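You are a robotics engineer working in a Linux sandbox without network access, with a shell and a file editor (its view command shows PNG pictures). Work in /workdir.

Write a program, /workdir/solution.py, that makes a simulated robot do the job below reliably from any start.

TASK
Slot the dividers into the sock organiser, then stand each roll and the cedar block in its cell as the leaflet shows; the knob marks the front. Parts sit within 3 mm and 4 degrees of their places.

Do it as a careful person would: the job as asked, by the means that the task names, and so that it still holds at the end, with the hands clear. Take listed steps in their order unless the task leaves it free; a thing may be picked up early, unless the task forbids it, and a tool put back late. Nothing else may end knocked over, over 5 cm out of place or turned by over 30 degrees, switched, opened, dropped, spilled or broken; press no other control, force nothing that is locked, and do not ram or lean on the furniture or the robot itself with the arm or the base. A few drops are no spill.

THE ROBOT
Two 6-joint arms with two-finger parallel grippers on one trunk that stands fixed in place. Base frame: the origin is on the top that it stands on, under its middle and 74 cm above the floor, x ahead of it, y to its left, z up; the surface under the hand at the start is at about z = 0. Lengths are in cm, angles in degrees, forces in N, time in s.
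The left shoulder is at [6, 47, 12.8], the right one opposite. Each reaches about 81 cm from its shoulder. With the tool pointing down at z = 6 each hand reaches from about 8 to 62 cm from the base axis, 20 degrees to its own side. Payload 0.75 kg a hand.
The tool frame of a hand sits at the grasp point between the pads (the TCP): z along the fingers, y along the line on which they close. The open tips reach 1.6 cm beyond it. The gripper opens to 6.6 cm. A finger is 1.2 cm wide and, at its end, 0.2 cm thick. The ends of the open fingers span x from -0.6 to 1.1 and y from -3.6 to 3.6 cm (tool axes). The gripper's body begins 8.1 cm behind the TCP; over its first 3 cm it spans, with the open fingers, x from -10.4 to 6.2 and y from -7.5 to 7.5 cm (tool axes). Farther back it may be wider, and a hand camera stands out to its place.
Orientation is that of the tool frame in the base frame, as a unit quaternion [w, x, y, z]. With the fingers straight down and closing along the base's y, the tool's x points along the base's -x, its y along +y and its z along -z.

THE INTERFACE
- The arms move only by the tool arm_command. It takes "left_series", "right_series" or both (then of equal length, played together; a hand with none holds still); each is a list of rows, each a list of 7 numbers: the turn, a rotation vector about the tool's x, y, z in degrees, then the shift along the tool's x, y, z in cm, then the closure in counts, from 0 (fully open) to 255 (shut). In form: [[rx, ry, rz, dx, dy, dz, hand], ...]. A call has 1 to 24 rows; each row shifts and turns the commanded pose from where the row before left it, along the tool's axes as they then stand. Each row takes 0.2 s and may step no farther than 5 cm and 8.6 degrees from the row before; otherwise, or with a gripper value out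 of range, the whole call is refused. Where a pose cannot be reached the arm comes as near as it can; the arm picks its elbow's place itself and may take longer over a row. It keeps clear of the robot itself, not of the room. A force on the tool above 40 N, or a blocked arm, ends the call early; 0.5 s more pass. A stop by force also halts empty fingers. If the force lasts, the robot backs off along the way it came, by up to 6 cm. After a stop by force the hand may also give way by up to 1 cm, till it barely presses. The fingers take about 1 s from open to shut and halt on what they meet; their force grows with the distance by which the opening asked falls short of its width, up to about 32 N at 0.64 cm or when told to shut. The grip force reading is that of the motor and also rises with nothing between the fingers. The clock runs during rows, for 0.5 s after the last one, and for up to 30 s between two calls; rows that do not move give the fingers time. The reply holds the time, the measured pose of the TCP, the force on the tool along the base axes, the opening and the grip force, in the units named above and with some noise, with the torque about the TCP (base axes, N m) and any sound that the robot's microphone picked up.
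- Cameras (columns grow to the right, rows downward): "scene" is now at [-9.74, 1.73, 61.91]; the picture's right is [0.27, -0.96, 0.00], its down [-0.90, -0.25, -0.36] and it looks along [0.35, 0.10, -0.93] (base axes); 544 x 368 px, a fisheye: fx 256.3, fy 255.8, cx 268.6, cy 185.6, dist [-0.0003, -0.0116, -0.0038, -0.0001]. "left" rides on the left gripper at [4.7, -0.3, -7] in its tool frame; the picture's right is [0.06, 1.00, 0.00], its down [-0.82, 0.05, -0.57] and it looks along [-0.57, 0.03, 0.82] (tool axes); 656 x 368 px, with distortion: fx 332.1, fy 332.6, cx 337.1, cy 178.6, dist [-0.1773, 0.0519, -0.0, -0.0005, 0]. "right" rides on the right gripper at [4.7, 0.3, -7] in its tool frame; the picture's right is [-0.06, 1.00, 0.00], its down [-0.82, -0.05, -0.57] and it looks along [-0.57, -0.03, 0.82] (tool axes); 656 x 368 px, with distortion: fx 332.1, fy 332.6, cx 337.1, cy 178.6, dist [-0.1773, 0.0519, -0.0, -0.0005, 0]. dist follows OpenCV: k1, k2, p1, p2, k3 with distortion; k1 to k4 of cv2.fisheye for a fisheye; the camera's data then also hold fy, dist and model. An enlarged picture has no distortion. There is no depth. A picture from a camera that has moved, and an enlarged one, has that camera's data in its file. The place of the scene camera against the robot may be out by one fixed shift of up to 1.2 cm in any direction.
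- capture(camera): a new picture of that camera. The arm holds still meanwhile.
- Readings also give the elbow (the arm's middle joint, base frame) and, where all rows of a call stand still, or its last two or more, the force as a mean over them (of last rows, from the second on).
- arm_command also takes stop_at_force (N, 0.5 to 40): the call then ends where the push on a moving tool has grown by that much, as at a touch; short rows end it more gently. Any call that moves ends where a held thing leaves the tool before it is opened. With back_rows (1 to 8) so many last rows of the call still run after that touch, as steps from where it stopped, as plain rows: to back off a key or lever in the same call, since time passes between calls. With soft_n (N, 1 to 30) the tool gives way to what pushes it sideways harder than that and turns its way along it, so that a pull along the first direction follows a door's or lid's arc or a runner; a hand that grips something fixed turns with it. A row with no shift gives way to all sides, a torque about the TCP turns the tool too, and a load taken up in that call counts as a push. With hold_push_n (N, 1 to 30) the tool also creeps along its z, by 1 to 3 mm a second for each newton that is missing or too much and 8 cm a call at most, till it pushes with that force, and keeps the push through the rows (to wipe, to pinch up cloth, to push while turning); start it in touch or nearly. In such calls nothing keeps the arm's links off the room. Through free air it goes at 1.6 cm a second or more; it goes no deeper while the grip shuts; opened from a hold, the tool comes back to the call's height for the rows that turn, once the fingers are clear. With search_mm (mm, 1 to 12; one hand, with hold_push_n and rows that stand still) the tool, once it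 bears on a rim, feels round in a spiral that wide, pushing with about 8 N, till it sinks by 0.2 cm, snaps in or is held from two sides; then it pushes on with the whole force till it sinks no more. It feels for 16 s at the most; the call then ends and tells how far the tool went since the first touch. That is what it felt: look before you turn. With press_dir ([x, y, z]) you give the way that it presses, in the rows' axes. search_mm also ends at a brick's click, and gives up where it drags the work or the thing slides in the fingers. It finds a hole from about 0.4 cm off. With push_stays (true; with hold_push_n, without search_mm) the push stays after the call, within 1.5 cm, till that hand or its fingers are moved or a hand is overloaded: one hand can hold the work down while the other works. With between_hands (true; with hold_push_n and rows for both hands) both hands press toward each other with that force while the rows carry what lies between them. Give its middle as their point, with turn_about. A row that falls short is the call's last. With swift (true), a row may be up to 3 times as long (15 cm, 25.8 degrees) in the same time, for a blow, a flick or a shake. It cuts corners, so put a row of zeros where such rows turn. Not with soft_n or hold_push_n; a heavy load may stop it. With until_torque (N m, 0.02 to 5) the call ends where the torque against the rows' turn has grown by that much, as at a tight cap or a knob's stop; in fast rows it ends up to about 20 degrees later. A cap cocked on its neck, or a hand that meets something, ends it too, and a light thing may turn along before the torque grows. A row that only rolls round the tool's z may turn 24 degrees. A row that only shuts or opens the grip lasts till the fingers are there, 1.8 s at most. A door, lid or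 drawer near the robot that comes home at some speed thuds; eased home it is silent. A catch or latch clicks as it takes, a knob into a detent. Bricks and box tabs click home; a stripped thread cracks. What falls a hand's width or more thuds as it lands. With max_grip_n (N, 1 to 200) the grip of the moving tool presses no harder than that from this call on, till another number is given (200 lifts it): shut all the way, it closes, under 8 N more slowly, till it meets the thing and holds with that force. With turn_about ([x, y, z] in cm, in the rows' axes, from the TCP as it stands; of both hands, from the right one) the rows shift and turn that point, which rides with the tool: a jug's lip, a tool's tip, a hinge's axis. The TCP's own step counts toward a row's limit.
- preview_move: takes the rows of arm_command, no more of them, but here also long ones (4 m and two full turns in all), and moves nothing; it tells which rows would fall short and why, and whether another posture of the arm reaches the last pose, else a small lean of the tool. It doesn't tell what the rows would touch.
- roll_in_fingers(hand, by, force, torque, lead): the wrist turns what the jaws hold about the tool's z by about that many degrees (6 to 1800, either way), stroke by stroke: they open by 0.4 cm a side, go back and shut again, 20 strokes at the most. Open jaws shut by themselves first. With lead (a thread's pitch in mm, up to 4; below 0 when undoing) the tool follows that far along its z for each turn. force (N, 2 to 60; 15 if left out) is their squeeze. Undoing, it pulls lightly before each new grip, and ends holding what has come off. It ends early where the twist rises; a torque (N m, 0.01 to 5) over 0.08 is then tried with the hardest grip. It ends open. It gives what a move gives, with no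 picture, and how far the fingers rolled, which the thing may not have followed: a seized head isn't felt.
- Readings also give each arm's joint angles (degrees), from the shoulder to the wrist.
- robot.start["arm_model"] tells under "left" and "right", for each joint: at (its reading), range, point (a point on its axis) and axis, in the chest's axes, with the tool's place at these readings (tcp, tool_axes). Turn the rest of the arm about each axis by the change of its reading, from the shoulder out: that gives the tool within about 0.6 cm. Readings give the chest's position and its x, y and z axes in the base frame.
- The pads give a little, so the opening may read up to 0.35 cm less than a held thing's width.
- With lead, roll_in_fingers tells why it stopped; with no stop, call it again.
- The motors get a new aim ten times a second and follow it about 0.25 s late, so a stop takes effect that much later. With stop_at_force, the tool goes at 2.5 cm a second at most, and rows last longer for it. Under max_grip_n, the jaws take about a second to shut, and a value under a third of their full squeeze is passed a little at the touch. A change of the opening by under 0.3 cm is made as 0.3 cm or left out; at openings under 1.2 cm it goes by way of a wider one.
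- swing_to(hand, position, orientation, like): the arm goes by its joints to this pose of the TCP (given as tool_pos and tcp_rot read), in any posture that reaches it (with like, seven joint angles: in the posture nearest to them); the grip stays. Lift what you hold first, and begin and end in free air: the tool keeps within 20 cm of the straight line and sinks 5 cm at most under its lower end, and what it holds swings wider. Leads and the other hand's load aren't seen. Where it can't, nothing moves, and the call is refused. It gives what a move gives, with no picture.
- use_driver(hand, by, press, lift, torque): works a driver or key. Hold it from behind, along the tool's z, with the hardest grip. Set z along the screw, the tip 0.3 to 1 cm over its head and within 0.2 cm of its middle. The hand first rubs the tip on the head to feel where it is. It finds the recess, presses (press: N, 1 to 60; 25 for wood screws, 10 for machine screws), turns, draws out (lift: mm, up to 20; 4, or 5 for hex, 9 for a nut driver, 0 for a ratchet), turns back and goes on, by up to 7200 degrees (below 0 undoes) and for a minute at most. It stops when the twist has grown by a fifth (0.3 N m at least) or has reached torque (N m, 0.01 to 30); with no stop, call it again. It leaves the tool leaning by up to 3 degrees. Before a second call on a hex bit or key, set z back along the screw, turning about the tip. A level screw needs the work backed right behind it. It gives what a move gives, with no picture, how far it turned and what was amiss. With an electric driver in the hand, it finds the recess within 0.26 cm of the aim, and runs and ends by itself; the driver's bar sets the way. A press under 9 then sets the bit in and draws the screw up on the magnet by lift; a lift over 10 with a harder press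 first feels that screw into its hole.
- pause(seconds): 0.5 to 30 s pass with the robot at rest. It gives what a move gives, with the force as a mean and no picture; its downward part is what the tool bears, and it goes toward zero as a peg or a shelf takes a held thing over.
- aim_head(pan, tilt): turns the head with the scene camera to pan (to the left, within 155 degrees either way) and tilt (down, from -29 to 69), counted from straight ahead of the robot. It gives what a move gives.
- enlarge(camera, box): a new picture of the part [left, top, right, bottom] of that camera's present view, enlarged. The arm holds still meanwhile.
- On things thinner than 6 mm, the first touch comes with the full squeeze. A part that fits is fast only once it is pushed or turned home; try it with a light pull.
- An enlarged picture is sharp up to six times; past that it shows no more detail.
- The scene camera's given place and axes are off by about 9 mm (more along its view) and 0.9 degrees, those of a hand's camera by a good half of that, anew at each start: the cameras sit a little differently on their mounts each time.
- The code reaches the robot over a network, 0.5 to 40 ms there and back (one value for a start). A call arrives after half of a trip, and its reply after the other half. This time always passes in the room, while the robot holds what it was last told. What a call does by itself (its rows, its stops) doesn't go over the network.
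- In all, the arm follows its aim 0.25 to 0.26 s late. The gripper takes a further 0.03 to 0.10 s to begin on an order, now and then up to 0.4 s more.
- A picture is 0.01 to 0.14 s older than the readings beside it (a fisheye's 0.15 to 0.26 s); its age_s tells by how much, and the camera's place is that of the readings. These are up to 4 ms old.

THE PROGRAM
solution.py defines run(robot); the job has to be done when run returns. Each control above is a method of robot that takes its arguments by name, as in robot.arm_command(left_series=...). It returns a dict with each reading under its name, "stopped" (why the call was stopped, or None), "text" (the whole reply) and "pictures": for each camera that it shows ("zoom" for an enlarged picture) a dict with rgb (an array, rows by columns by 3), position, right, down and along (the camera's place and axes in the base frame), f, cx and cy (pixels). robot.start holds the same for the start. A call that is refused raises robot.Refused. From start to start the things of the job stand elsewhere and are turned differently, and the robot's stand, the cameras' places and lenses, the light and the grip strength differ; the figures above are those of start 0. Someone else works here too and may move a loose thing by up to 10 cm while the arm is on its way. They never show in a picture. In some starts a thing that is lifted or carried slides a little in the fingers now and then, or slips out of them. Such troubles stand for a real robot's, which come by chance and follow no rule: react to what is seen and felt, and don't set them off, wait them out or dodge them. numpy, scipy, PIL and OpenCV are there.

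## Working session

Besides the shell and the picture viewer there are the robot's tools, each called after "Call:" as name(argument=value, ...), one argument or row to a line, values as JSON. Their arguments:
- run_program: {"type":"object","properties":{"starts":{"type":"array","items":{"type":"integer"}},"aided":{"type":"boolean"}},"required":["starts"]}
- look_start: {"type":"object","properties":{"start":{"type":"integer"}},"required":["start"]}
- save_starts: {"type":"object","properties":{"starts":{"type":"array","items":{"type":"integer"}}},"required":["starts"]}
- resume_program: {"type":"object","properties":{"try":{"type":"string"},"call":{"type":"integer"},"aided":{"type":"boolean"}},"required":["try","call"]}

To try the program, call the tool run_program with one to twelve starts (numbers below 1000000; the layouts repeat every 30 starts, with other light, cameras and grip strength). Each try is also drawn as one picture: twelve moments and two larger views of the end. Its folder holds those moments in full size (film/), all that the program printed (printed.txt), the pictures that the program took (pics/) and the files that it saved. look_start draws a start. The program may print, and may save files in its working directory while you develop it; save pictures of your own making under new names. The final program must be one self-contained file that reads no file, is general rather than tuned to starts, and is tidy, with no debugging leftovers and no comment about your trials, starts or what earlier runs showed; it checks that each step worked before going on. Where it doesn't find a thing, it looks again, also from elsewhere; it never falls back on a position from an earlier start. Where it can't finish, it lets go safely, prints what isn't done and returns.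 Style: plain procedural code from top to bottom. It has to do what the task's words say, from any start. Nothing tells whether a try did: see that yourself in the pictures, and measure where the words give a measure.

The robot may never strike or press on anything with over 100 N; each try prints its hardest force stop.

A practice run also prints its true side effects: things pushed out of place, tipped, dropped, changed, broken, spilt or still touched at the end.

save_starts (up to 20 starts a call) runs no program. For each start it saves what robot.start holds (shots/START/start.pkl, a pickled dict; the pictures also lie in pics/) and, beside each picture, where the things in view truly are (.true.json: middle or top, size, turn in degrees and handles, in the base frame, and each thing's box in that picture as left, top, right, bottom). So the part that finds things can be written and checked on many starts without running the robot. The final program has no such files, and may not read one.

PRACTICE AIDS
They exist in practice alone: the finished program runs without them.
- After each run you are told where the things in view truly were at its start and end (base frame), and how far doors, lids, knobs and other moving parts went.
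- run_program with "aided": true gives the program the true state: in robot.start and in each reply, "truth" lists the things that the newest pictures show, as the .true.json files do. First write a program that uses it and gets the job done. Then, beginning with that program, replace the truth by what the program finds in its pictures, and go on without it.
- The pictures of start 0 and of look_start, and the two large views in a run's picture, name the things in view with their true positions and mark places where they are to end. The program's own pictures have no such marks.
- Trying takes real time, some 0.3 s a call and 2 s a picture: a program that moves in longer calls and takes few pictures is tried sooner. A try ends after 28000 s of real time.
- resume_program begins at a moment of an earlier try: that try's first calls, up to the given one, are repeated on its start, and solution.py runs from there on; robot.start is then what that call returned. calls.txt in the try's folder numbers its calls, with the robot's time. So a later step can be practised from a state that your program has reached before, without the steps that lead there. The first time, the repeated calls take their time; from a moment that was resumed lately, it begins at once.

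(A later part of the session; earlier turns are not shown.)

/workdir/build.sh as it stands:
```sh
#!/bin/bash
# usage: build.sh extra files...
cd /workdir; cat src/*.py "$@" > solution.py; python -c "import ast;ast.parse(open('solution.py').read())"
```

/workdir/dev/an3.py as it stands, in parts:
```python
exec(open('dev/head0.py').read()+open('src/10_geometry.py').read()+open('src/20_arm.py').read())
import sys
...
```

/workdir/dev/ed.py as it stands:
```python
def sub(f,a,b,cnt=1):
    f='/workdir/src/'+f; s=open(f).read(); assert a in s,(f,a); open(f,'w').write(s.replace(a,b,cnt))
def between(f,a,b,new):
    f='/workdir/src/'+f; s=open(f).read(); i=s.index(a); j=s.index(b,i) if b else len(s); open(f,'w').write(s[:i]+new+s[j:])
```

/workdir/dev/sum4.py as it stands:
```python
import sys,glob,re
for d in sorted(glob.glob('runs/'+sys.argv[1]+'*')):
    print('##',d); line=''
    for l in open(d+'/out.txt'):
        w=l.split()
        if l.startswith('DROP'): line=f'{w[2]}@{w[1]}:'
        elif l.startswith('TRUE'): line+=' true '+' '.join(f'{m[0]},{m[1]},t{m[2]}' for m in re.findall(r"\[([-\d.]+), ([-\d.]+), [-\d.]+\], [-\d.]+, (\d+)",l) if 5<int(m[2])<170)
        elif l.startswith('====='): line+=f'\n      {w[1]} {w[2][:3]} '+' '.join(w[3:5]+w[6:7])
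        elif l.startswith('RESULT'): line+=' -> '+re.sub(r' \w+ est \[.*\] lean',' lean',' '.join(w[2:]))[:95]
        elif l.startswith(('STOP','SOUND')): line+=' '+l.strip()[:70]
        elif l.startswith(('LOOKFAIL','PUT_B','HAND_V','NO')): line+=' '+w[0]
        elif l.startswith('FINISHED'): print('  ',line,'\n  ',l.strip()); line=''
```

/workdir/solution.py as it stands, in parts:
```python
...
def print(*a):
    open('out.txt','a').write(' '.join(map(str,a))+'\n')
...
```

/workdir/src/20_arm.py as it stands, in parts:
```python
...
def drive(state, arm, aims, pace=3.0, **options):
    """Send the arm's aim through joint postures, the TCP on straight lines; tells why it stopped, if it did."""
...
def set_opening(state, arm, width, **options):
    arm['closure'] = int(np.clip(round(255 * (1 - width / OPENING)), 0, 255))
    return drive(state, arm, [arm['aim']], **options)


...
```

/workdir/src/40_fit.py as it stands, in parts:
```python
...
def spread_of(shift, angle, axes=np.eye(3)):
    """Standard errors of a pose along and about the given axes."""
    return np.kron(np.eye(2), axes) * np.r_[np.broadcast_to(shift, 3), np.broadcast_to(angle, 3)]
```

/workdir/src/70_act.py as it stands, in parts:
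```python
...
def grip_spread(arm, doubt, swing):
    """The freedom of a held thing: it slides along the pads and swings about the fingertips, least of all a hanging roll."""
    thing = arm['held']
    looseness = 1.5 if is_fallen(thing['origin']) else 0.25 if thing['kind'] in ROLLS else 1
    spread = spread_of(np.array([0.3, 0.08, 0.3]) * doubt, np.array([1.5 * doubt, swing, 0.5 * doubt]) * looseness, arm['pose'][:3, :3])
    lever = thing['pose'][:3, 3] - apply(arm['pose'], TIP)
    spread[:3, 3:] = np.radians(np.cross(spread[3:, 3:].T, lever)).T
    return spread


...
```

Call:
run_program(
  starts=[0,7,18,26],
  aided=true,
)

```text
start 0: the program ran to its end; ended at 576 s after 326 calls; force stops 0; side effects: none; picture: runs/041_start0/film.png
truly, at the start (base frame, cm): sock organiser middle [31.5, 2.0, 4.4], turned -90.0 degrees; long divider middle [37.8, 33.8, 2.9], turned -90.0 degrees; long divider middle [33.8, 33.8, 2.9], turned -90.0 degrees; short divider middle [29.8, 33.8, 2.9], turned -90.0 degrees; short divider middle [25.8, 33.9, 2.9], turned -90.0 degrees; short divider middle [21.8, 33.9, 2.9], turned -90.0 degrees; sock roll middle [30.5, -37.2, 4.0], turned -90.0 degrees; sock roll middle [38.7, -20.8, 4.0], turned -90.0 degrees; sock roll middle [22.3, -29.0, 4.0], turned -90.0 degrees; sock roll middle [38.7, -37.2, 4.0], turned -90.0 degrees; sock roll middle [38.7, -29.0, 4.0], turned -90.0 degrees; sock roll middle [22.3, -37.2, 4.0], turned -90.0 degrees; rolled tie middle [30.5, -20.8, 4.2], turned -90.0 degrees; rolled tie middle [22.3, -20.8, 4.2], turned -90.0 degrees; cedar block middle [30.5, -29.0, 3.9], turned -90.0 degrees; sock tray middle [30.5, -29.0, 0.6], turned -90.0 degrees
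truly, at the end (base frame, cm): sock organiser middle [31.5, 2.0, 4.4], turned -90.0 degrees; long divider middle [37.8, 33.8, 2.9], turned -90.0 degrees; long divider middle [33.8, 33.8, 2.9], turned -90.0 degrees; short divider middle [29.8, 33.8, 2.9], turned -90.0 degrees; short divider middle [25.8, 33.9, 2.9], turned -90.0 degrees; short divider middle [21.8, 33.9, 2.9], turned -90.0 degrees; sock roll middle [30.5, -37.2, 4.0], turned -90.0 degrees; sock roll middle [38.7, -20.8, 4.0], turned -90.0 degrees; sock roll middle [32.7, 12.5, 4.4], turned 90.0 degrees; sock roll middle [38.7, -37.2, 4.0], turned -90.0 degrees; sock roll middle [38.7, -29.0, 4.0], turned -90.0 degrees; sock roll middle [25.9, 5.5, 4.4], turned -99.0 degrees; rolled tie middle [22.8, -15.9, 3.7], turned -91.0 degrees; rolled tie middle [12.0, -34.7, 2.5], turned -107.0 degrees; cedar block middle [27.6, -32.9, 2.8], turned 129.0 degrees; divider tray middle [29.8, 33.8, 1.0], turned -90.0 degrees
truly, parts that move: socket bar switch turns from -6 (shut) to 6 (open) degrees: -6 at the start, -6 to -6 on the way, -6 at the end

start 7: the program ran to its end; ended at 829 s after 588 calls; force stops 0; side effects: none; picture: runs/041_start7/film.png
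truly, at the start (base frame, cm): sock organiser middle [36.5, 2.0, 4.4], turned -90.0 degrees; long divider middle [43.0, 35.0, 2.9], turned -90.0 degrees; long divider middle [39.0, 35.0, 2.9], turned -90.0 degrees; short divider middle [35.0, 35.0, 2.9], turned -90.0 degrees; short divider middle [31.0, 35.0, 2.9], turned -90.0 degrees; short divider middle [27.0, 35.0, 2.9], turned -90.0 degrees; sock roll middle [35.5, -37.2, 4.0], turned -90.0 degrees; sock roll middle [43.7, -20.8, 4.0], turned -90.0 degrees; sock roll middle [27.3, -29.0, 4.0], turned -90.0 degrees; sock roll middle [43.7, -37.2, 4.0], turned -90.0 degrees; sock roll middle [43.7, -29.0, 4.0], turned -90.0 degrees; sock roll middle [27.3, -37.2, 4.0], turned -90.0 degrees; rolled tie middle [35.5, -20.8, 4.2], turned -90.0 degrees; rolled tie middle [27.3, -20.8, 4.2], turned -90.0 degrees; cedar block middle [35.5, -29.0, 3.9], turned -90.0 degrees; sock tray middle [35.5, -29.0, 0.6], turned -90.0 degrees
truly, at the end (base frame, cm): sock organiser middle [36.5, 2.0, 4.4], turned -90.0 degrees; long divider middle [43.0, 35.0, 2.9], turned -90.0 degrees; long divider middle [39.0, 35.0, 2.9], turned -90.0 degrees; short divider middle [35.0, 35.0, 2.9], turned -90.0 degrees; short divider middle [31.0, 35.0, 2.9], turned -90.0 degrees; short divider middle [27.0, 35.0, 2.9], turned -90.0 degrees; sock roll middle [35.5, -37.2, 4.0], turned -90.0 degrees; sock roll middle [44.0, -20.5, 4.0], turned -89.0 degrees; sock roll middle [37.8, 5.4, 4.4], turned 129.0 degrees; sock roll middle [43.7, -37.2, 4.0], turned -90.0 degrees; sock roll middle [43.7, -29.0, 4.0], turned -90.0 degrees; sock roll middle [31.1, 5.5, 4.4], turned -18.0 degrees; rolled tie middle [44.4, -8.5, 4.6], turned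 120.0 degrees; rolled tie middle [37.6, -8.6, 4.6], turned -44.0 degrees; cedar block middle [30.9, -1.5, 4.3], turned -85.0 degrees; divider tray middle [35.0, 35.0, 1.0], turned -90.0 degrees
truly, parts that move: socket bar switch turns from -6 (shut) to 6 (open) degrees: -6 at the start, -6 to -6 on the way, -6 at the end

start 18: the program ran to its end; ended at 958 s after 614 calls; force stops 0; side effects: none; picture: runs/041_start18/film.png
truly, at the start (base frame, cm): sock organiser middle [36.6, 2.6, 4.4], turned -90.0 degrees; long divider middle [43.0, 35.0, 2.9], turned -90.0 degrees; long divider middle [39.0, 35.0, 2.9], turned -90.0 degrees; short divider middle [35.0, 35.0, 2.9], turned -90.0 degrees; short divider middle [31.0, 35.0, 2.9], turned -90.0 degrees; short divider middle [27.0, 35.0, 2.9], turned -90.0 degrees; sock roll middle [35.5, -37.2, 4.0], turned -90.0 degrees; sock roll middle [43.7, -20.8, 4.0], turned -90.0 degrees; sock roll middle [27.3, -29.0, 4.0], turned -90.0 degrees; sock roll middle [43.7, -37.2, 4.0], turned -90.0 degrees; sock roll middle [43.7, -29.0, 4.0], turned -90.0 degrees; sock roll middle [27.3, -37.2, 4.0], turned -90.0 degrees; rolled tie middle [35.5, -20.8, 4.2], turned -90.0 degrees; rolled tie middle [27.3, -20.8, 4.2], turned -90.0 degrees; cedar block middle [35.5, -29.0, 3.9], turned -90.0 degrees; sock tray middle [35.5, -29.0, 0.6], turned -90.0 degrees
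truly, at the end (base frame, cm): sock organiser middle [36.6, 2.6, 4.4], turned -90.0 degrees; long divider middle [43.0, 35.0, 2.9], turned -90.0 degrees; long divider middle [39.0, 35.0, 2.9], turned -90.0 degrees; short divider middle [35.0, 35.0, 2.9], turned -90.0 degrees; short divider middle [31.0, 35.0, 2.9], turned -90.0 degrees; short divider middle [27.0, 35.0, 2.9], turned -90.0 degrees; sock roll middle [35.5, -37.2, 4.0], turned -90.0 degrees; sock roll middle [44.3, -20.4, 4.0], turned -92.0 degrees; sock roll middle [37.7, 6.1, 4.4], turned 36.0 degrees; sock roll middle [43.7, -37.2, 4.0], turned -90.0 degrees; sock roll middle [43.7, -29.0, 4.0], turned -90.0 degrees; sock roll middle [31.2, 6.2, 4.4], turned -163.0 degrees; rolled tie middle [30.8, -15.0, 4.9], turned -44.0 degrees; rolled tie middle [37.8, -8.0, 4.6], turned -23.0 degrees; cedar block middle [31.0, -1.0, 4.3], turned -54.0 degrees; divider tray middle [35.0, 35.0, 1.0], turned -90.0 degrees
truly, parts that move: socket bar switch turns from -6 (shut) to 6 (open) degrees: -6 at the start, -6 to -6 on the way, -6 at the end

start 26: the program ran to its end; ended at 837 s after 549 calls; force stops 0; side effects: none; picture: runs/041_start26/film.png
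truly, at the start (base frame, cm): sock organiser middle [31.5, 2.0, 4.4], turned -90.0 degrees; long divider middle [38.0, 35.0, 2.9], turned -90.0 degrees; long divider middle [34.0, 35.0, 2.9], turned -90.0 degrees; short divider middle [30.0, 35.0, 2.9], turned -90.0 degrees; short divider middle [26.0, 35.0, 2.9], turned -90.0 degrees; short divider middle [22.0, 35.0, 2.9], turned -90.0 degrees; sock roll middle [30.5, -37.2, 4.0], turned -90.0 degrees; sock roll middle [38.7, -20.8, 4.0], turned -90.0 degrees; sock roll middle [22.3, -29.0, 4.0], turned -90.0 degrees; sock roll middle [38.7, -37.2, 4.0], turned -90.0 degrees; sock roll middle [38.7, -29.0, 4.0], turned -90.0 degrees; sock roll middle [22.3, -37.2, 4.0], turned -90.0 degrees; rolled tie middle [30.5, -20.8, 4.2], turned -90.0 degrees; rolled tie middle [22.3, -20.8, 4.2], turned -90.0 degrees; cedar block middle [30.5, -29.0, 3.9], turned -90.0 degrees; sock tray middle [30.5, -29.0, 0.6], turned -90.0 degrees
truly, at the end (base frame, cm): sock organiser middle [31.5, 2.0, 4.4], turned -90.0 degrees; long divider middle [38.0, 35.0, 2.9], turned -90.0 degrees; long divider middle [34.0, 35.0, 2.9], turned -90.0 degrees; short divider middle [30.0, 35.0, 2.9], turned -90.0 degrees; short divider middle [26.0, 35.0, 2.9], turned -90.0 degrees; short divider middle [22.0, 35.0, 2.9], turned -90.0 degrees; sock roll middle [39.3, 12.6, 4.4], turned -145.0 degrees; sock roll middle [38.7, -20.8, 4.0], turned -90.0 degrees; sock roll middle [32.7, 12.6, 4.4], turned -90.0 degrees; sock roll middle [38.7, -37.2, 4.0], turned -90.0 degrees; sock roll middle [38.7, -29.0, 4.0], turned -90.0 degrees; sock roll middle [25.9, 5.5, 4.4], turned -6.0 degrees; rolled tie middle [30.5, -20.4, 4.2], turned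 -89.0 degrees; rolled tie middle [12.2, -34.6, 2.6], turned -108.0 degrees; cedar block middle [26.0, -1.5, 4.3], turned -111.0 degrees; divider tray middle [30.0, 35.0, 1.0], turned -90.0 degrees
truly, parts that move: socket bar switch turns from -6 (shut) to 6 (open) degrees: -6 at the start, -6 to -6 on the way, -6 at the end
```

```bash
cd /workdir && python3 dev/sum4.py 041 | sed 's/ err \[.*\]//'
```

```text
## runs/041_start0
   black@38: true 18.4,-26.0,t67
      52 bla r c8.7 ti0 LOOKFAIL -> it was not where it had been None no pose
      63 bla r c3.6 ti-55 -> it lay otherwise than it had seemed False lean 88.6 tilt 67
      68 bla r c2.6 ti50 -> it lay otherwise than it had seemed False lean 70.1 tilt 67
      73 bla r c11.3 ti65 LOOKFAIL -> it was not where it had been None no pose
      85 bla r c7.7 ti65 -> None False lean 0.0 tilt 0
      117 bla l c3.7 ti20 -> None True lean 0.2 tilt 0 
   FINISHED black None
   purple@160: true 12.1,-34.7,t90
      174 pur None -> no hand can reach it None lean 90.4 tilt 90 
   FINISHED purple no hand can reach it
   yellow@185: true 13.1,-28.1,t90 12.0,-34.7,t90
      198 yel r c3.2 ti50 -> None False lean 0.0 tilt 0
      231 yel l c1.8 ti-10 -> None True lean 0.2 tilt 0 
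   FINISHED yellow None
   cedar@276: true 12.0,-34.7,t90 27.6,-32.9,t90
      290 ced None -> no hand can reach it None lean 89.2 tilt 90 
   FINISHED cedar no hand can reach it
   red@301: true 22.8,-15.9,t90 12.0,-34.7,t90 27.6,-32.9,t90
      315 red None -> no hand can reach it None lean 87.6 tilt 90 
   FINISHED red no hand can reach it
   
      321 pur None -> no hand can reach it None lean 90.0 tilt 90 
   FINISHED later purple no hand can reach it
   
      321 ced None -> no hand can reach it None lean 89.3 tilt 90 
   FINISHED later cedar no hand can reach it
   
      321 red None -> no hand can reach it None lean 87.9 tilt 90 
   FINISHED later red no hand can reach it
## runs/041_start18
   black@40: true 21.9,-27.8,t112
      54 bla r c2.9 ti50 -> it lay otherwise than it had seemed False lean 117.1 tilt 112
      59 bla r c6.5 ti-75 -> None False lean 87.7 tilt 90
      96 bla r c2.4 ti60 -> None False lean 0.0 tilt 180
      126 bla l c1.0 ti-5 -> None False lean 0.1 tilt 180
      160 bla l c0.7 ti0 -> None True lean 0.2 tilt 180 
   FINISHED black None
   purple@205: true 21.3,-32.8,t107
      219 pur None -> no hand can reach it None lean 74.6 tilt 107 
   FINISHED purple no hand can reach it
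   yellow@230: true 30.9,-30.8,t90 19.4,-36.4,t100
      242 yel None -> no hand can reach it None lean 88.5 tilt 90 
   FINISHED yellow no hand can reach it
   red@253: true 30.9,-30.8,t90 30.8,-15.0,t43 19.4,-36.4,t100
      267 red r c1.5 ti5 LOOKFAIL -> it was not where it had been None no pose HAND_VIEW HAND_VIEW HAND_VIEW 
   FINISHED red it was not found
   cedar@300: true 30.8,-30.9,t90 30.8,-15.0,t43 19.4,-36.4,t100 39.3,-24.9,t90
      313 ced r c4.0 ti-55 -> None False lean 0.1 tilt 180
      344 ced r c1.4 ti0 -> None True lean 0.0 tilt 180 
   FINISHED cedar None
   
      382 pur r c4.3 ti65 -> None False lean 0.0 tilt 180
      416 pur l c7.6 ti-5 -> None False lean 0.3 tilt 180
      448 pur r c0.9 ti0 -> None True lean 0.2 tilt 180 
   FINISHED later purple None
   
      487 yel r c5.7 ti-55 -> None False lean 0.2 tilt 0
      518 yel r c7.9 ti0 -> None False lean 0.2 tilt 0
      552 yel l c1.3 ti0 -> None True lean 0.2 tilt 0 
   FINISHED later yellow None
   
      585 red r c2.0 ti10 LOOKFAIL -> it was not where it had been None no pose HAND_VIEW HAND_VIEW HAND_VIEW 
   FINISHED later red it was not found
## runs/041_start26
   yellow@37: true 
      50 yel r c6.8 ti-20 -> None True lean 0.0 tilt 0 
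   FINISHED yellow None
   purple@93: true 12.2,-34.6,t90
      107 pur None -> no hand can reach it None lean 89.3 tilt 90 
   FINISHED purple no hand can reach it
   black@118: true 13.8,-19.5,t90 12.2,-34.6,t90
      132 bla r c2.1 ti50 STOP 143 stopped in row 6 (right hand): the held thing left the tool;  PUT_BACK -> it slipped out of the fingers None no pose
      154 bla r c2.2 ti50 -> None False lean 0.0 tilt 0
      188 bla l c1.4 ti-10 -> None True lean 0.2 tilt 0 
   FINISHED black None
   cedar@232: true 12.2,-34.6,t90 26.1,-32.8,t90
      246 ced r c7.5 ti-90 -> None False lean 89.5 tilt 90
      277 ced r c6.8 ti45 -> None False lean 0.1 tilt 180
      309 ced l c1.6 ti0 -> None True lean 0.0 tilt 180 
   FINISHED cedar None
   white@354: true 31.1,-37.2,t90 12.2,-34.6,t90
      367 whi r c6.3 ti-55 -> None False lean 0.2 tilt 179
      398 whi r c8.6 ti0 -> None False lean 0.2 tilt 180
      431 whi l c2.0 ti5 -> None True lean 0.2 tilt 180 
   FINISHED white None
   
      472 pur r c3.3 ti50 -> the hand could not get to it None lean 90.7 tilt 90
      481 pur r c3.4 ti50 -> the hand could not get to it None lean 91.2 tilt 90
      490 pur r c3.5 ti50 -> the hand could not get to it None lean 91.5 tilt 90
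      499 pur r c3.5 ti50 -> the hand could not get to it None lean 91.0 tilt 90
      508 pur r c3.5 ti50 -> the hand could not get to it None lean 91.5 tilt 90
      517 pur r c3.5 ti50 -> the hand could not get to it None lean 91.4 tilt 90
      526 pur r c3.6 ti50 -> the hand could not get to it None lean 90.3 tilt 90
      535 pur r c3.4 ti50 -> the hand could not get to it None lean 90.5 tilt 90 
   FINISHED later purple the hand could not get to it
## runs/041_start7
   yellow@39: true 23.4,-33.0,t67
      52 yel r c7.8 ti-90 -> None False lean 89.8 tilt 90
      84 yel l c2.1 ti-55 -> None False lean 0.1 tilt 179
      120 yel l c1.3 ti-5 -> None True lean 0.1 tilt 180 
   FINISHED yellow None
   purple@162: true 17.4,-36.6,t90
      176 pur r c7.2 ti-55 -> None False lean 0.2 tilt 180
      209 pur r c0.7 ti0 -> None True lean 0.2 tilt 180 
   FINISHED purple None
   black@248: true 25.0,-29.8,t79
      262 bla r c2.5 ti75 -> None False lean 78.1 tilt 90
      294 bla r c1.9 ti55 -> it lay otherwise than it had seemed False lean 92.7 tilt 90
      298 bla l c1.1 ti-55 -> None False lean 0.0 tilt 180
      336 bla l c1.4 ti-5 -> None True lean 0.2 tilt 180 
   FINISHED black None
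   red@382: true 38.7,-22.7,t90
      396 red r c9.1 ti-90 -> None False lean 89.0 tilt 90
      427 red r c2.8 ti-55 -> None False lean 0.2 tilt 0
      458 red r c1.7 ti5 -> None True lean 0.2 tilt 0 
   FINISHED red None
   cedar@502: true 
      516 ced r c1.4 ti0 STOP 525 stopped in row 6 (right hand): the held thing left the tool;  PUT_BACK -> it slipped out of the fingers None no pose
      535 ced r c1.4 ti0 LOOKFAIL -> it was not where it had been None no pose
      546 ced r c1.4 ti0 -> None True lean 0.1 tilt 0 
   FINISHED cedar None
```

```bash
cd /workdir && ./build.sh && awk 'length>130{print FILENAME": "FNR": "length}' src/*.py; python3 -m pyflakes solution.py 2>&1 | head; python3 - <<'EOF'
import re,ast
s=open('/workdir/solution.py').read(); t=ast.parse(s)
names=[n.name for n in t.body if isinstance(n,ast.FunctionDef)]+[x.id for n in t.body if isinstance(n,ast.Assign) for tg in n.targets for x in ast.walk(tg) if isinstance(x,ast.Name)]
print([n for n in names if len(re.findall(r'\b'+n+r'\b',s))<2], len(s.split('\n')))
EOF
grep -n "options" solution.py
```

```text
src/70_act.py: 36: 136
python3.13: No module named pyflakes
['run'] 1499
231:def drive(state, arm, aims, pace=3.0, **options):
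244:        reply = state['robot'].arm_command(**{arm['name'] + '_series': rows[first:first + 24]}, **options)
252:def set_opening(state, arm, width, **options):
254:    return drive(state, arm, [arm['aim']], **options)
```

```bash
cd /workdir && cat > /tmp/e6.py <<'EOF'
exec(open('/workdir/dev/ed.py').read())
sub('20_arm.py',"def drive(state, arm, aims, pace=3.0, **options):","def drive(state, arm, aims, pace=3.0):")
sub('20_arm.py',"rows[first:first + 24]}, **options)","rows[first:first + 24]})")
sub('20_arm.py',"def set_opening(state, arm, width, **options):","def set_opening(state, arm, width):")
sub('20_arm.py',"    return drive(state, arm, [arm['aim']], **options)","    drive(state, arm, [arm['aim']])")
sub('70_act.py',"""    spread = spread_of(np.array([0.3, 0.08, 0.3]) * doubt, np.array([1.5 * doubt, swing, 0.5 * doubt]) * looseness, arm['pose'][:3, :3])
""","""    angles = np.array([1.5 * doubt, swing, 0.5 * doubt]) * looseness
    spread = spread_of(np.array([0.3, 0.08, 0.3]) * doubt, angles, arm['pose'][:3, :3])
""")
EOF
python3 /tmp/e6.py; grep -n "set_opening" src/*.py | cut -c1-120; ./build.sh dev/logwrap.py dev/hooks.py; rm -rf runs/00* runs/01*
```

```text
src/20_arm.py:107:def set_opening(state, arm, width):
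src/70_act.py:81:    set_opening(state, arm, width)
src/70_act.py:94:    set_opening(state, arm, thing['shape']['approach'])
src/70_act.py:107:    set_opening(state, arm, 0)
src/70_act.py:133:    set_opening(state, other, OPENING)
```

Call:
run_program(
  starts=[112,51,52,53,54,55,56,57],
  aided=true,
)

```text
start 112: the program ran to its end; ended at 992 s after 755 calls; force stops 0; side effects: none; picture: runs/042_start112/film.png
truly, at the start (base frame, cm): sock organiser middle [36.5, 2.0, 4.4], turned -90.0 degrees; long divider middle [44.6, 33.9, 2.9], turned -90.0 degrees; long divider middle [40.6, 33.9, 2.9], turned -90.0 degrees; short divider middle [36.6, 33.9, 2.9], turned -90.0 degrees; short divider middle [32.6, 33.9, 2.9], turned -90.0 degrees; short divider middle [28.6, 34.0, 2.9], turned -90.0 degrees; sock roll middle [35.5, -37.2, 4.0], turned -90.0 degrees; sock roll middle [43.7, -20.8, 4.0], turned -90.0 degrees; sock roll middle [27.3, -29.0, 4.0], turned -90.0 degrees; sock roll middle [43.7, -37.2, 4.0], turned -90.0 degrees; sock roll middle [43.7, -29.0, 4.0], turned -90.0 degrees; sock roll middle [27.3, -37.2, 4.0], turned -90.0 degrees; rolled tie middle [35.5, -20.8, 4.2], turned -90.0 degrees; rolled tie middle [27.3, -20.8, 4.2], turned -90.0 degrees; cedar block middle [35.5, -29.0, 3.9], turned -90.0 degrees; sock tray middle [35.5, -29.0, 0.6], turned -90.0 degrees
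truly, at the end (base frame, cm): sock organiser middle [36.5, 2.0, 4.4], turned -90.0 degrees; long divider middle [41.0, 2.1, 3.3], turned -90.0 degrees; long divider middle [34.4, 2.1, 3.3], turned -90.0 degrees; short divider middle [37.7, 9.1, 3.3], turned 0.0 degrees; short divider middle [37.7, 2.1, 3.3], turned 0.0 degrees; short divider middle [37.7, -4.9, 3.3], turned 0.0 degrees; sock roll middle [44.4, 5.5, 4.4], turned -89.0 degrees; sock roll middle [44.4, 12.4, 4.4], turned -29.0 degrees; sock roll middle [37.7, 5.4, 4.4], turned -136.0 degrees; sock roll middle [37.7, 12.5, 4.4], turned 15.0 degrees; sock roll middle [31.1, 12.6, 4.4], turned 0.0 degrees; sock roll middle [31.1, 5.5, 4.4], turned 0.0 degrees; rolled tie middle [44.4, -8.5, 4.6], turned -120.0 degrees; rolled tie middle [37.7, -8.6, 4.6], turned -90.0 degrees; cedar block middle [31.1, -1.5, 4.3], turned -90.0 degrees; divider tray middle [36.2, 33.9, 1.0], turned -90.0 degrees
truly, parts that move: socket bar switch turns from -6 (shut) to 6 (open) degrees: -6 at the start, -6 to -6 on the way, -6 at the end

start 51: the program ran to its end; ended at 1022 s after 787 calls; force stops 0; side effects: none; picture: runs/042_start51/film.png
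truly, at the start (base frame, cm): sock organiser middle [36.5, 2.0, 4.4], turned -90.0 degrees; long divider middle [43.8, 34.1, 2.9], turned -90.0 degrees; long divider middle [39.8, 34.1, 2.9], turned -90.0 degrees; short divider middle [35.8, 34.1, 2.9], turned -90.0 degrees; short divider middle [31.8, 34.1, 2.9], turned -90.0 degrees; short divider middle [27.8, 34.1, 2.9], turned -90.0 degrees; sock roll middle [35.5, -37.2, 4.0], turned -90.0 degrees; sock roll middle [43.7, -20.8, 4.0], turned -90.0 degrees; sock roll middle [27.3, -29.0, 4.0], turned -90.0 degrees; sock roll middle [43.7, -37.2, 4.0], turned -90.0 degrees; sock roll middle [43.7, -29.0, 4.0], turned -90.0 degrees; sock roll middle [27.3, -37.2, 4.0], turned -90.0 degrees; rolled tie middle [34.0, -20.4, 4.2], turned 85.0 degrees; rolled tie middle [27.3, -20.8, 4.2], turned -90.0 degrees; cedar block middle [35.5, -29.0, 3.9], turned -90.0 degrees; sock tray middle [35.5, -29.0, 0.6], turned -90.0 degrees
truly, at the end (base frame, cm): sock organiser middle [36.5, 2.0, 4.4], turned -90.0 degrees; long divider middle [41.0, 2.1, 3.3], turned -90.0 degrees; long divider middle [34.4, 2.1, 3.3], turned -90.0 degrees; short divider middle [37.7, 9.1, 3.3], turned 0.0 degrees; short divider middle [37.7, 2.1, 3.3], turned 0.0 degrees; short divider middle [37.7, -4.9, 3.3], turned 180.0 degrees; sock roll middle [44.4, 5.4, 4.4], turned -92.0 degrees; sock roll middle [44.4, 12.4, 4.4], turned -76.0 degrees; sock roll middle [37.6, 12.5, 4.4], turned -31.0 degrees; sock roll middle [37.7, 5.6, 4.4], turned -60.0 degrees; sock roll middle [31.0, 12.5, 4.4], turned 29.0 degrees; sock roll middle [31.0, 5.5, 4.4], turned 27.0 degrees; rolled tie middle [44.4, -8.6, 4.6], turned 55.0 degrees; rolled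 tie middle [37.8, -8.5, 4.6], turned -91.0 degrees; cedar block middle [31.0, -1.5, 4.3], turned -76.0 degrees; divider tray middle [35.6, 34.1, 1.0], turned -90.0 degrees
truly, parts that move: socket bar switch turns from -6 (shut) to 6 (open) degrees: -6 at the start, -6 to -6 on the way, -6 at the end

start 52: the program ran to its end; ended at 1032 s after 791 calls; force stops 0; side effects: none; picture: runs/042_start52/film.png
truly, at the start (base frame, cm): sock organiser middle [36.5, 2.0, 4.4], turned -90.0 degrees; long divider middle [44.6, 33.9, 2.9], turned -90.0 degrees; long divider middle [40.6, 33.9, 2.9], turned -90.0 degrees; short divider middle [36.6, 33.9, 2.9], turned -90.0 degrees; short divider middle [32.6, 33.9, 2.9], turned -90.0 degrees; short divider middle [28.6, 34.0, 2.9], turned -90.0 degrees; sock roll middle [35.5, -37.2, 4.0], turned -90.0 degrees; sock roll middle [43.7, -20.8, 4.0], turned -90.0 degrees; sock roll middle [27.3, -29.0, 4.0], turned -90.0 degrees; sock roll middle [43.7, -37.2, 4.0], turned -90.0 degrees; sock roll middle [43.7, -29.0, 4.0], turned -90.0 degrees; sock roll middle [27.3, -37.2, 4.0], turned -90.0 degrees; rolled tie middle [35.5, -20.8, 4.2], turned -90.0 degrees; rolled tie middle [27.3, -20.8, 4.2], turned -90.0 degrees; cedar block middle [35.5, -29.0, 3.9], turned -90.0 degrees; sock tray middle [35.5, -29.0, 0.6], turned -90.0 degrees
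truly, at the end (base frame, cm): sock organiser middle [36.5, 2.0, 4.4], turned -90.0 degrees; long divider middle [34.3, 2.0, 3.3], turned -90.0 degrees; long divider middle [41.0, 1.9, 3.3], turned -90.0 degrees; short divider middle [37.6, 8.9, 3.3], turned 0.0 degrees; short divider middle [37.7, 1.9, 3.3], turned 0.0 degrees; short divider middle [37.7, -5.1, 3.3], turned 0.0 degrees; sock roll middle [44.3, 5.5, 4.4], turned -91.0 degrees; sock roll middle [44.4, 12.4, 4.4], turned -31.0 degrees; sock roll middle [37.6, 12.5, 4.4], turned -31.0 degrees; sock roll middle [37.6, 5.4, 4.4], turned -61.0 degrees; sock roll middle [31.0, 12.5, 4.4], turned 14.0 degrees; sock roll middle [30.9, 5.5, 4.4], turned -16.0 degrees; rolled tie middle [44.3, -8.5, 4.6], turned -121.0 degrees; rolled tie middle [37.6, -8.5, 4.6], turned -91.0 degrees; cedar block middle [31.0, -1.5, 4.3], turned -64.0 degrees; divider tray middle [36.4, 33.9, 1.0], turned -90.0 degrees
truly, parts that move: socket bar switch turns from -6 (shut) to 6 (open) degrees: -6 at the start, -6 to -6 on the way, -6 at the end

start 53: the program ran to its end; ended at 923 s after 727 calls; force stops 0; side effects: none; picture: runs/042_start53/film.png
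truly, at the start (base frame, cm): sock organiser middle [31.6, 1.8, 4.4], turned -90.0 degrees; long divider middle [39.5, 33.8, 2.9], turned -91.0 degrees; long divider middle [35.5, 33.9, 2.9], turned -91.0 degrees; short divider middle [31.5, 33.9, 2.9], turned -91.0 degrees; short divider middle [27.5, 34.0, 2.9], turned -91.0 degrees; short divider middle [23.5, 34.0, 2.9], turned -91.0 degrees; sock roll middle [30.5, -37.2, 4.0], turned -90.0 degrees; sock roll middle [38.7, -20.8, 4.0], turned -90.0 degrees; sock roll middle [22.3, -29.0, 4.0], turned -90.0 degrees; sock roll middle [38.7, -37.2, 4.0], turned -90.0 degrees; sock roll middle [38.7, -29.0, 4.0], turned -90.0 degrees; sock roll middle [22.3, -37.2, 4.0], turned -90.0 degrees; rolled tie middle [30.5, -20.8, 4.2], turned -90.0 degrees; rolled tie middle [22.3, -20.8, 4.2], turned -90.0 degrees; cedar block middle [30.5, -29.0, 3.9], turned -90.0 degrees; sock tray middle [30.5, -29.0, 0.6], turned -90.0 degrees
truly, at the end (base frame, cm): sock organiser middle [31.6, 1.8, 4.4], turned -90.0 degrees; long divider middle [29.5, 1.8, 3.3], turned -90.0 degrees; long divider middle [36.2, 1.8, 3.3], turned -90.0 degrees; short divider middle [32.9, 8.7, 3.3], turned 0.0 degrees; short divider middle [32.9, 1.7, 3.3], turned 0.0 degrees; short divider middle [32.8, -5.3, 3.3], turned 180.0 degrees; sock roll middle [39.5, 5.2, 4.4], turned -90.0 degrees; sock roll middle [39.5, 12.1, 4.4], turned -61.0 degrees; sock roll middle [32.9, 12.2, 4.4], turned -16.0 degrees; sock roll middle [32.7, 5.3, 4.4], turned -61.0 degrees; sock roll middle [26.2, 12.2, 4.4], turned 29.0 degrees; sock roll middle [26.2, 5.3, 4.4], turned 74.0 degrees; rolled tie middle [39.4, -8.7, 4.6], turned -61.0 degrees;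 rolled tie middle [32.7, -8.7, 4.6], turned -90.0 degrees; cedar block middle [26.1, -1.7, 4.3], turned -91.0 degrees; sock tray middle [30.5, -29.0, 0.6], turned -90.0 degrees
truly, parts that move: socket bar switch turns from -6 (shut) to 6 (open) degrees: -6 at the start, -6 to -6 on the way, -6 at the end

start 54: the program ran to its end; ended at 958 s after 743 calls; force stops 0; side effects: none; picture: runs/042_start54/film.png
truly, at the start (base frame, cm): sock organiser middle [36.5, 2.0, 4.4], turned -90.0 degrees; long divider middle [43.0, 35.0, 2.9], turned -90.0 degrees; long divider middle [39.0, 35.0, 2.9], turned -90.0 degrees; short divider middle [35.0, 35.0, 2.9], turned -90.0 degrees; short divider middle [31.0, 35.0, 2.9], turned -90.0 degrees; short divider middle [27.0, 35.0, 2.9], turned -90.0 degrees; sock roll middle [35.5, -37.2, 4.0], turned -90.0 degrees; sock roll middle [43.7, -20.8, 4.0], turned -90.0 degrees; sock roll middle [27.3, -29.0, 4.0], turned -90.0 degrees; sock roll middle [43.7, -37.2, 4.0], turned -90.0 degrees; sock roll middle [43.7, -29.0, 4.0], turned -90.0 degrees; sock roll middle [27.3, -37.2, 4.0], turned -90.0 degrees; rolled tie middle [35.5, -20.8, 4.2], turned -90.0 degrees; rolled tie middle [27.3, -20.8, 4.2], turned -90.0 degrees; cedar block middle [35.5, -29.0, 3.9], turned -90.0 degrees; sock tray middle [35.5, -29.0, 0.6], turned -90.0 degrees
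truly, at the end (base frame, cm): sock organiser middle [36.5, 2.0, 4.4], turned -90.0 degrees; long divider middle [41.0, 2.1, 3.3], turned -90.0 degrees; long divider middle [34.3, 2.1, 3.3], turned -90.0 degrees; short divider middle [37.6, 9.1, 3.3], turned 0.0 degrees; short divider middle [37.7, 2.1, 3.3], turned 0.0 degrees; short divider middle [37.7, -4.9, 3.3], turned -180.0 degrees; sock roll middle [44.3, 12.5, 4.4], turned -30.0 degrees; sock roll middle [44.3, 5.4, 4.4], turned -90.0 degrees; sock roll middle [37.7, 5.5, 4.4], turned -149.0 degrees; sock roll middle [37.5, 12.6, 4.4], turned 15.0 degrees; sock roll middle [31.0, 12.5, 4.4], turned 17.0 degrees; sock roll middle [30.9, 5.5, 4.4], turned 45.0 degrees; rolled tie middle [44.4, -8.6, 4.6], turned -121.0 degrees; rolled tie middle [37.7, -8.5, 4.6], turned -89.0 degrees; cedar block middle [31.0, -1.5, 4.3], turned -89.0 degrees; divider tray middle [34.8, 35.0, 1.0], turned -90.0 degrees
truly, parts that move: socket bar switch turns from -6 (shut) to 6 (open) degrees: -6 at the start, -6 to -6 on the way, -6 at the end

start 55: the program ran to its end; ended at 1018 s after 796 calls; force stops 0; side effects: none; picture: runs/042_start55/film.png
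truly, at the start (base frame, cm): sock organiser middle [36.5, 2.0, 4.4], turned -90.0 degrees; long divider middle [43.0, 35.0, 2.9], turned -90.0 degrees; long divider middle [39.0, 35.0, 2.9], turned -90.0 degrees; short divider middle [35.0, 35.0, 2.9], turned -90.0 degrees; short divider middle [31.0, 35.0, 2.9], turned -90.0 degrees; short divider middle [27.0, 35.0, 2.9], turned -90.0 degrees; sock roll middle [35.5, -37.2, 4.0], turned -90.0 degrees; sock roll middle [43.7, -20.8, 4.0], turned -90.0 degrees; sock roll middle [27.3, -29.0, 4.0], turned -90.0 degrees; sock roll middle [43.7, -37.2, 4.0], turned -90.0 degrees; sock roll middle [43.7, -29.0, 4.0], turned -90.0 degrees; sock roll middle [27.3, -37.2, 4.0], turned -90.0 degrees; rolled tie middle [35.5, -20.8, 4.2], turned -90.0 degrees; rolled tie middle [27.3, -20.8, 4.2], turned -90.0 degrees; cedar block middle [35.5, -29.0, 3.9], turned -90.0 degrees; sock tray middle [35.5, -29.0, 0.6], turned -90.0 degrees
truly, at the end (base frame, cm): sock organiser middle [36.5, 2.0, 4.4], turned -90.0 degrees; long divider middle [41.0, 2.0, 3.3], turned -90.0 degrees; long divider middle [34.3, 2.0, 3.3], turned -90.0 degrees; short divider middle [37.6, 9.0, 3.3], turned 0.0 degrees; short divider middle [37.7, 2.0, 3.3], turned 0.0 degrees; short divider middle [37.7, -5.0, 3.3], turned 180.0 degrees; sock roll middle [44.3, 12.5, 4.4], turned -26.0 degrees; sock roll middle [44.3, 5.5, 4.4], turned -91.0 degrees; sock roll middle [37.5, 5.5, 4.4], turned -150.0 degrees; sock roll middle [37.6, 12.5, 4.4], turned 0.0 degrees; sock roll middle [31.1, 12.5, 4.4], turned 15.0 degrees; sock roll middle [30.9, 5.5, 4.4], turned 29.0 degrees; rolled tie middle [44.3, -8.6, 4.6], turned -121.0 degrees;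 rolled tie middle [37.7, -8.5, 4.6], turned -91.0 degrees; cedar block middle [30.9, -1.5, 4.3], turned -90.0 degrees; divider tray middle [34.6, 35.0, 1.0], turned -90.0 degrees
truly, parts that move: socket bar switch turns from -6 (shut) to 6 (open) degrees: -6 at the start, -6 to -6 on the way, -6 at the end

start 56: the program ran to its end; ended at 896 s after 684 calls; force stops 0; side effects: none; picture: runs/042_start56/film.png
truly, at the start (base frame, cm): sock organiser middle [31.5, 2.0, 4.4], turned -90.0 degrees; long divider middle [38.0, 35.0, 2.9], turned -90.0 degrees; long divider middle [34.0, 35.0, 2.9], turned -90.0 degrees; short divider middle [30.0, 35.0, 2.9], turned -90.0 degrees; short divider middle [26.0, 35.0, 2.9], turned -90.0 degrees; short divider middle [22.0, 35.0, 2.9], turned -90.0 degrees; sock roll middle [30.5, -37.2, 4.0], turned -90.0 degrees; sock roll middle [38.7, -20.8, 4.0], turned -90.0 degrees; sock roll middle [22.3, -29.0, 4.0], turned -90.0 degrees; sock roll middle [38.7, -37.2, 4.0], turned -90.0 degrees; sock roll middle [38.7, -29.0, 4.0], turned -90.0 degrees; sock roll middle [22.3, -37.2, 4.0], turned -90.0 degrees; rolled tie middle [30.5, -20.8, 4.2], turned -90.0 degrees; rolled tie middle [22.3, -20.8, 4.2], turned -90.0 degrees; cedar block middle [30.5, -29.0, 3.9], turned -90.0 degrees; sock tray middle [30.5, -29.0, 0.6], turned -90.0 degrees
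truly, at the end (base frame, cm): sock organiser middle [31.5, 2.0, 4.4], turned -90.0 degrees; long divider middle [29.4, 2.1, 3.3], turned -90.0 degrees; long divider middle [36.0, 2.1, 3.3], turned -90.0 degrees; short divider middle [32.7, 2.1, 3.3], turned 0.0 degrees; short divider middle [32.7, 9.1, 3.3], turned 0.0 degrees; short divider middle [32.7, -4.9, 3.3], turned -180.0 degrees; sock roll middle [39.4, 12.4, 4.4], turned -4.0 degrees; sock roll middle [39.3, 5.6, 4.4], turned -91.0 degrees; sock roll middle [32.6, 5.5, 4.4], turned 30.0 degrees; sock roll middle [32.6, 12.6, 4.4], turned 14.0 degrees; sock roll middle [26.0, 12.5, 4.4], turned 30.0 degrees; sock roll middle [26.0, 5.4, 4.4], turned -121.0 degrees; rolled tie middle [39.3, -8.5, 4.6], turned -121.0 degrees; rolled tie middle [32.7, -8.5, 4.6], turned -90.0 degrees; cedar block middle [26.0, -1.4, 4.3], turned -91.0 degrees; divider tray middle [29.8, 35.0, 1.0], turned -90.0 degrees
truly, parts that move: socket bar switch turns from -6 (shut) to 6 (open) degrees: -6 at the start, -6 to -6 on the way, -6 at the end

start 57: the program ran to its end; ended at 1254 s after 984 calls; force stops 0; side effects: none; picture: runs/042_start57/film.png
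truly, at the start (base frame, cm): sock organiser middle [36.5, 2.0, 4.4], turned -90.0 degrees; long divider middle [43.0, 35.0, 2.9], turned -90.0 degrees; long divider middle [39.0, 35.0, 2.9], turned -90.0 degrees; short divider middle [35.0, 35.0, 2.9], turned -90.0 degrees; short divider middle [31.0, 35.0, 2.9], turned -90.0 degrees; short divider middle [27.0, 35.0, 2.9], turned -90.0 degrees; sock roll middle [35.5, -37.2, 4.0], turned -90.0 degrees; sock roll middle [43.7, -20.8, 4.0], turned -90.0 degrees; sock roll middle [27.3, -29.0, 4.0], turned -90.0 degrees; sock roll middle [43.7, -37.2, 4.0], turned -90.0 degrees; sock roll middle [43.7, -29.0, 4.0], turned -90.0 degrees; sock roll middle [27.3, -37.2, 4.0], turned -90.0 degrees; rolled tie middle [35.5, -20.8, 4.2], turned -90.0 degrees; rolled tie middle [27.3, -20.8, 4.2], turned -90.0 degrees; cedar block middle [35.5, -29.0, 3.9], turned -90.0 degrees; sock tray middle [35.5, -29.0, 0.6], turned -90.0 degrees
truly, at the end (base frame, cm): sock organiser middle [36.5, 1.9, 4.4], turned -90.0 degrees; long divider middle [41.0, 1.9, 3.3], turned -90.0 degrees; long divider middle [34.3, 1.9, 3.3], turned -90.0 degrees; short divider middle [37.6, 8.9, 3.3], turned 0.0 degrees; short divider middle [37.6, 1.9, 3.3], turned 0.0 degrees; short divider middle [37.7, -5.1, 3.3], turned 180.0 degrees; sock roll middle [44.3, 12.4, 4.4], turned -29.0 degrees; sock roll middle [44.3, 5.4, 4.4], turned -75.0 degrees; sock roll middle [37.6, 12.4, 4.4], turned -45.0 degrees; sock roll middle [37.6, 5.4, 4.4], turned -44.0 degrees; sock roll middle [30.9, 12.5, 4.4], turned 1.0 degrees; sock roll middle [31.0, 5.5, 4.4], turned -15.0 degrees; rolled tie middle [44.4, -8.6, 4.6], turned -120.0 degrees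; rolled tie middle [37.6, -8.6, 4.6], turned -90.0 degrees; cedar block middle [31.0, -1.6, 4.3], turned -90.0 degrees; divider tray middle [35.0, 35.0, 1.0], turned -90.0 degrees
truly, parts that move: socket bar switch turns from -6 (shut) to 6 (open) degrees: -6 at the start, -6 to -6 on the way, -6 at the end
```

```bash
cd /workdir && python3 dev/sum2.py 042 10; python3 dev/bias.py 042 | head -20
```

```text
## 042_start112 ['Done: all dividers and rolls are in their places.', 'cpu 134 wall 776'] [0.14 0.12 0.1  0.1 ] transfers 20
   LOOKFAIL 488 black est [-10.46 -30.96   4.  ] lean 0.0 err [-1.69  2.64  0.  ] tilt 0 sup 0.13 
   482 black r al0.0 ti20 -> 6 it was not where it had been None no pose
## 042_start51 ['Done: all dividers and rolls are in their places.', 'cpu 128 wall 777'] [0.12 0.12 0.12 0.12] transfers 20
   428 black r al0.0 ti20 -> 35 None False black est [-0.16  3.37  4.36] lean 0.1 err [ 0.01  0.07 -0.04] tilt 0
   656 cedar r al0.0 ti0 -> 33 None False cedar est [-6.79 -3.58  4.3 ] lean 0.1 err [-0.02  0.02 -0.  ] tilt 0
## 042_start52 ['Done: all dividers and rolls are in their places.', 'cpu 137 wall 788'] [0.12 0.12 0.11 0.07] transfers 21
   486 black l al0.0 ti0 -> 33 None False black est [-0.12 10.6   4.36] lean 0.0 err [ 0.05  0.   -0.04] tilt 0
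   LOOKFAIL 684 cedar est [ -2.18 -30.96   3.9 ] lean 0.0 err [-0.01  0.04  3.3 ] tilt 0 sup 0.00 
   679 cedar r al0.0 ti0 -> 5 it was not where it had been None no pose
## 042_start53 ['Done: all dividers and rolls are in their places.', 'cpu 113 wall 710'] [0.21 0.16 0.14 0.12] transfers 18
   298 white r al0.0 ti25 -> 31 None False white est [6.8  3.59 4.39] lean 0.1 err [-0.13  0.09 -0.01] tilt 0
## 042_start54 ['Done: all dividers and rolls are in their places.', 'cpu 118 wall 737'] [0.2  0.12 0.11 0.11] transfers 19
   450 black l al0.0 ti0 -> 31 None False black est [-0.15 10.6   4.38] lean 0.1 err [ 0.03  0.   -0.02] tilt 0
## 042_start55 ['Done: all dividers and rolls are in their places.', 'cpu 132 wall 794'] [0.17 0.11 0.11 0.11] transfers 20
   LOOKFAIL 387 white est [-19.11   0.06   3.62] lean 0.3 err [-2.23 -8.74  0.02] tilt 0 sup 0.00 
   380 white l al0.0 ti0 -> 7 it was not where it had been None no pose
   395 white l al0.0 ti0 -> 31 None False white est [ 6.68 10.25  4.42] lean 0.1 err [-0.05 -0.05  0.02] tilt 0
## 042_start56 ['Done: all dividers and rolls are in their places.', 'cpu 126 wall 710'] [0.12 0.12 0.11 0.1 ] transfers 18
   LOOKFAIL 293 white est [ -2.16 -39.17   4.  ] lean 0.0 err [-2.38 -1.77  0.  ] tilt 0 sup 0.11 
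   289 white r al0.0 ti0 -> 4 it was not where it had been None no pose
## 042_start57 ['Done: all dividers and rolls are in their places.', 'cpu 152 wall 920'] [0.15 0.1  0.07 0.07] transfers 23
   STRAIGHTEN 130
   STRAIGHTEN 173
   87 long l al-3.5 ti0 -> 127 None True long est [-3.33  0.    3.28] lean 0.0 err [ 0.04 -0.1  -0.02] tilt 0
   504 white r al0.0 ti30 -> 35 None False white est [6.74 3.63 4.38] lean 0.1 err [ 0.01  0.03 -0.02] tilt 0
   571 black r al0.0 ti20 -> 33 None False black est [-0.04  3.24  4.36] lean 0.1 err [ 0.04  0.04 -0.04] tilt 0
   LOOKFAIL 781 green est [  5.99 -30.86   4.  ] lean 0.0 err [ 1.86 -5.56  0.  ] tilt 0 sup 0.09 
   775 green r al0.0 ti5 -> 6 it was not where it had been None no pose
   911 red r al0.0 ti5 -> 35 None False red est [  6.8  -10.42   4.59] lean 0.2 err [-0.02 -0.02 -0.01] tilt 0
72
cedar block 8 mean [-0.01  0.01] sd [0.05 0.03] max 0.11 >0.2: 0
rolled tie 16 mean [ 0.   -0.03] sd [0.06 0.04] max 0.12 >0.2: 0
sock roll 48 mean [-0.01 -0.01] sd [0.07 0.07] max 0.21 >0.2: 2
(-6.7, -3.5) 8 mean [-0.01  0.01] sd [0.05 0.03] max 0.11 >0.2: 0
(-6.7, 3.5) 8 mean [-0.02  0.  ] sd [0.08 0.05] max 0.11 >0.2: 0
(-6.7, 10.5) 8 mean [0.02 0.01] sd [0.07 0.06] max 0.15 >0.2: 0
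(0, -10.5) 8 mean [ 0.   -0.01] sd [0.07 0.03] max 0.12 >0.2: 0
(0, 3.5) 8 mean [-0.05 -0.01] sd [0.07 0.06] max 0.17 >0.2: 0
(0, 10.5) 8 mean [-0.05  0.01] sd [0.08 0.06] max 0.2 >0.2: 1
(6.7, -10.5) 8 mean [ 0.01 -0.04] sd [0.05 0.05] max 0.12 >0.2: 0
(6.7, 3.5) 8 mean [-0.   -0.03] sd [0.05 0.07] max 0.12 >0.2: 0
(6.7, 10.5) 8 mean [ 0.02 -0.07] sd [0.05 0.07] max 0.21 >0.2: 1
('042_start53', 'sock roll', (6.7, 10.5)) [ 0.06 -0.2 ]
('042_start54', 'sock roll', (0, 10.5)) [-0.17  0.1 ]
('042_start55', 'sock roll', (0, 3.5)) [-0.17  0.  ]
('042_start53', 'sock roll', (0, 10.5)) [ 0.12 -0.1 ]
('042_start57', 'sock roll', (-6.7, 10.5)) [-0.11  0.1 ]
('042_start112', 'sock roll', (-6.7, 10.5)) [0.09 0.1 ]
('042_start53', 'sock roll', (-6.7, 10.5)) [ 0.09 -0.1 ]
```

```bash
cd /workdir && ./build.sh && cp solution.py old/solution_043.py && cp -r src old/src_043 && grep -n "open(\|pickle\|truth\|print(" solution.py; wc -l solution.py
```

```text
1494:        print(f'Stopped early: {trouble}.')
1497:        print(f"Not done: a {thing['kind']} {name}; {thing.get('trouble') or 'it is not in its place'}.")
1499:        print('Done: all dividers and rolls are in their places.')
1499 solution.py
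```

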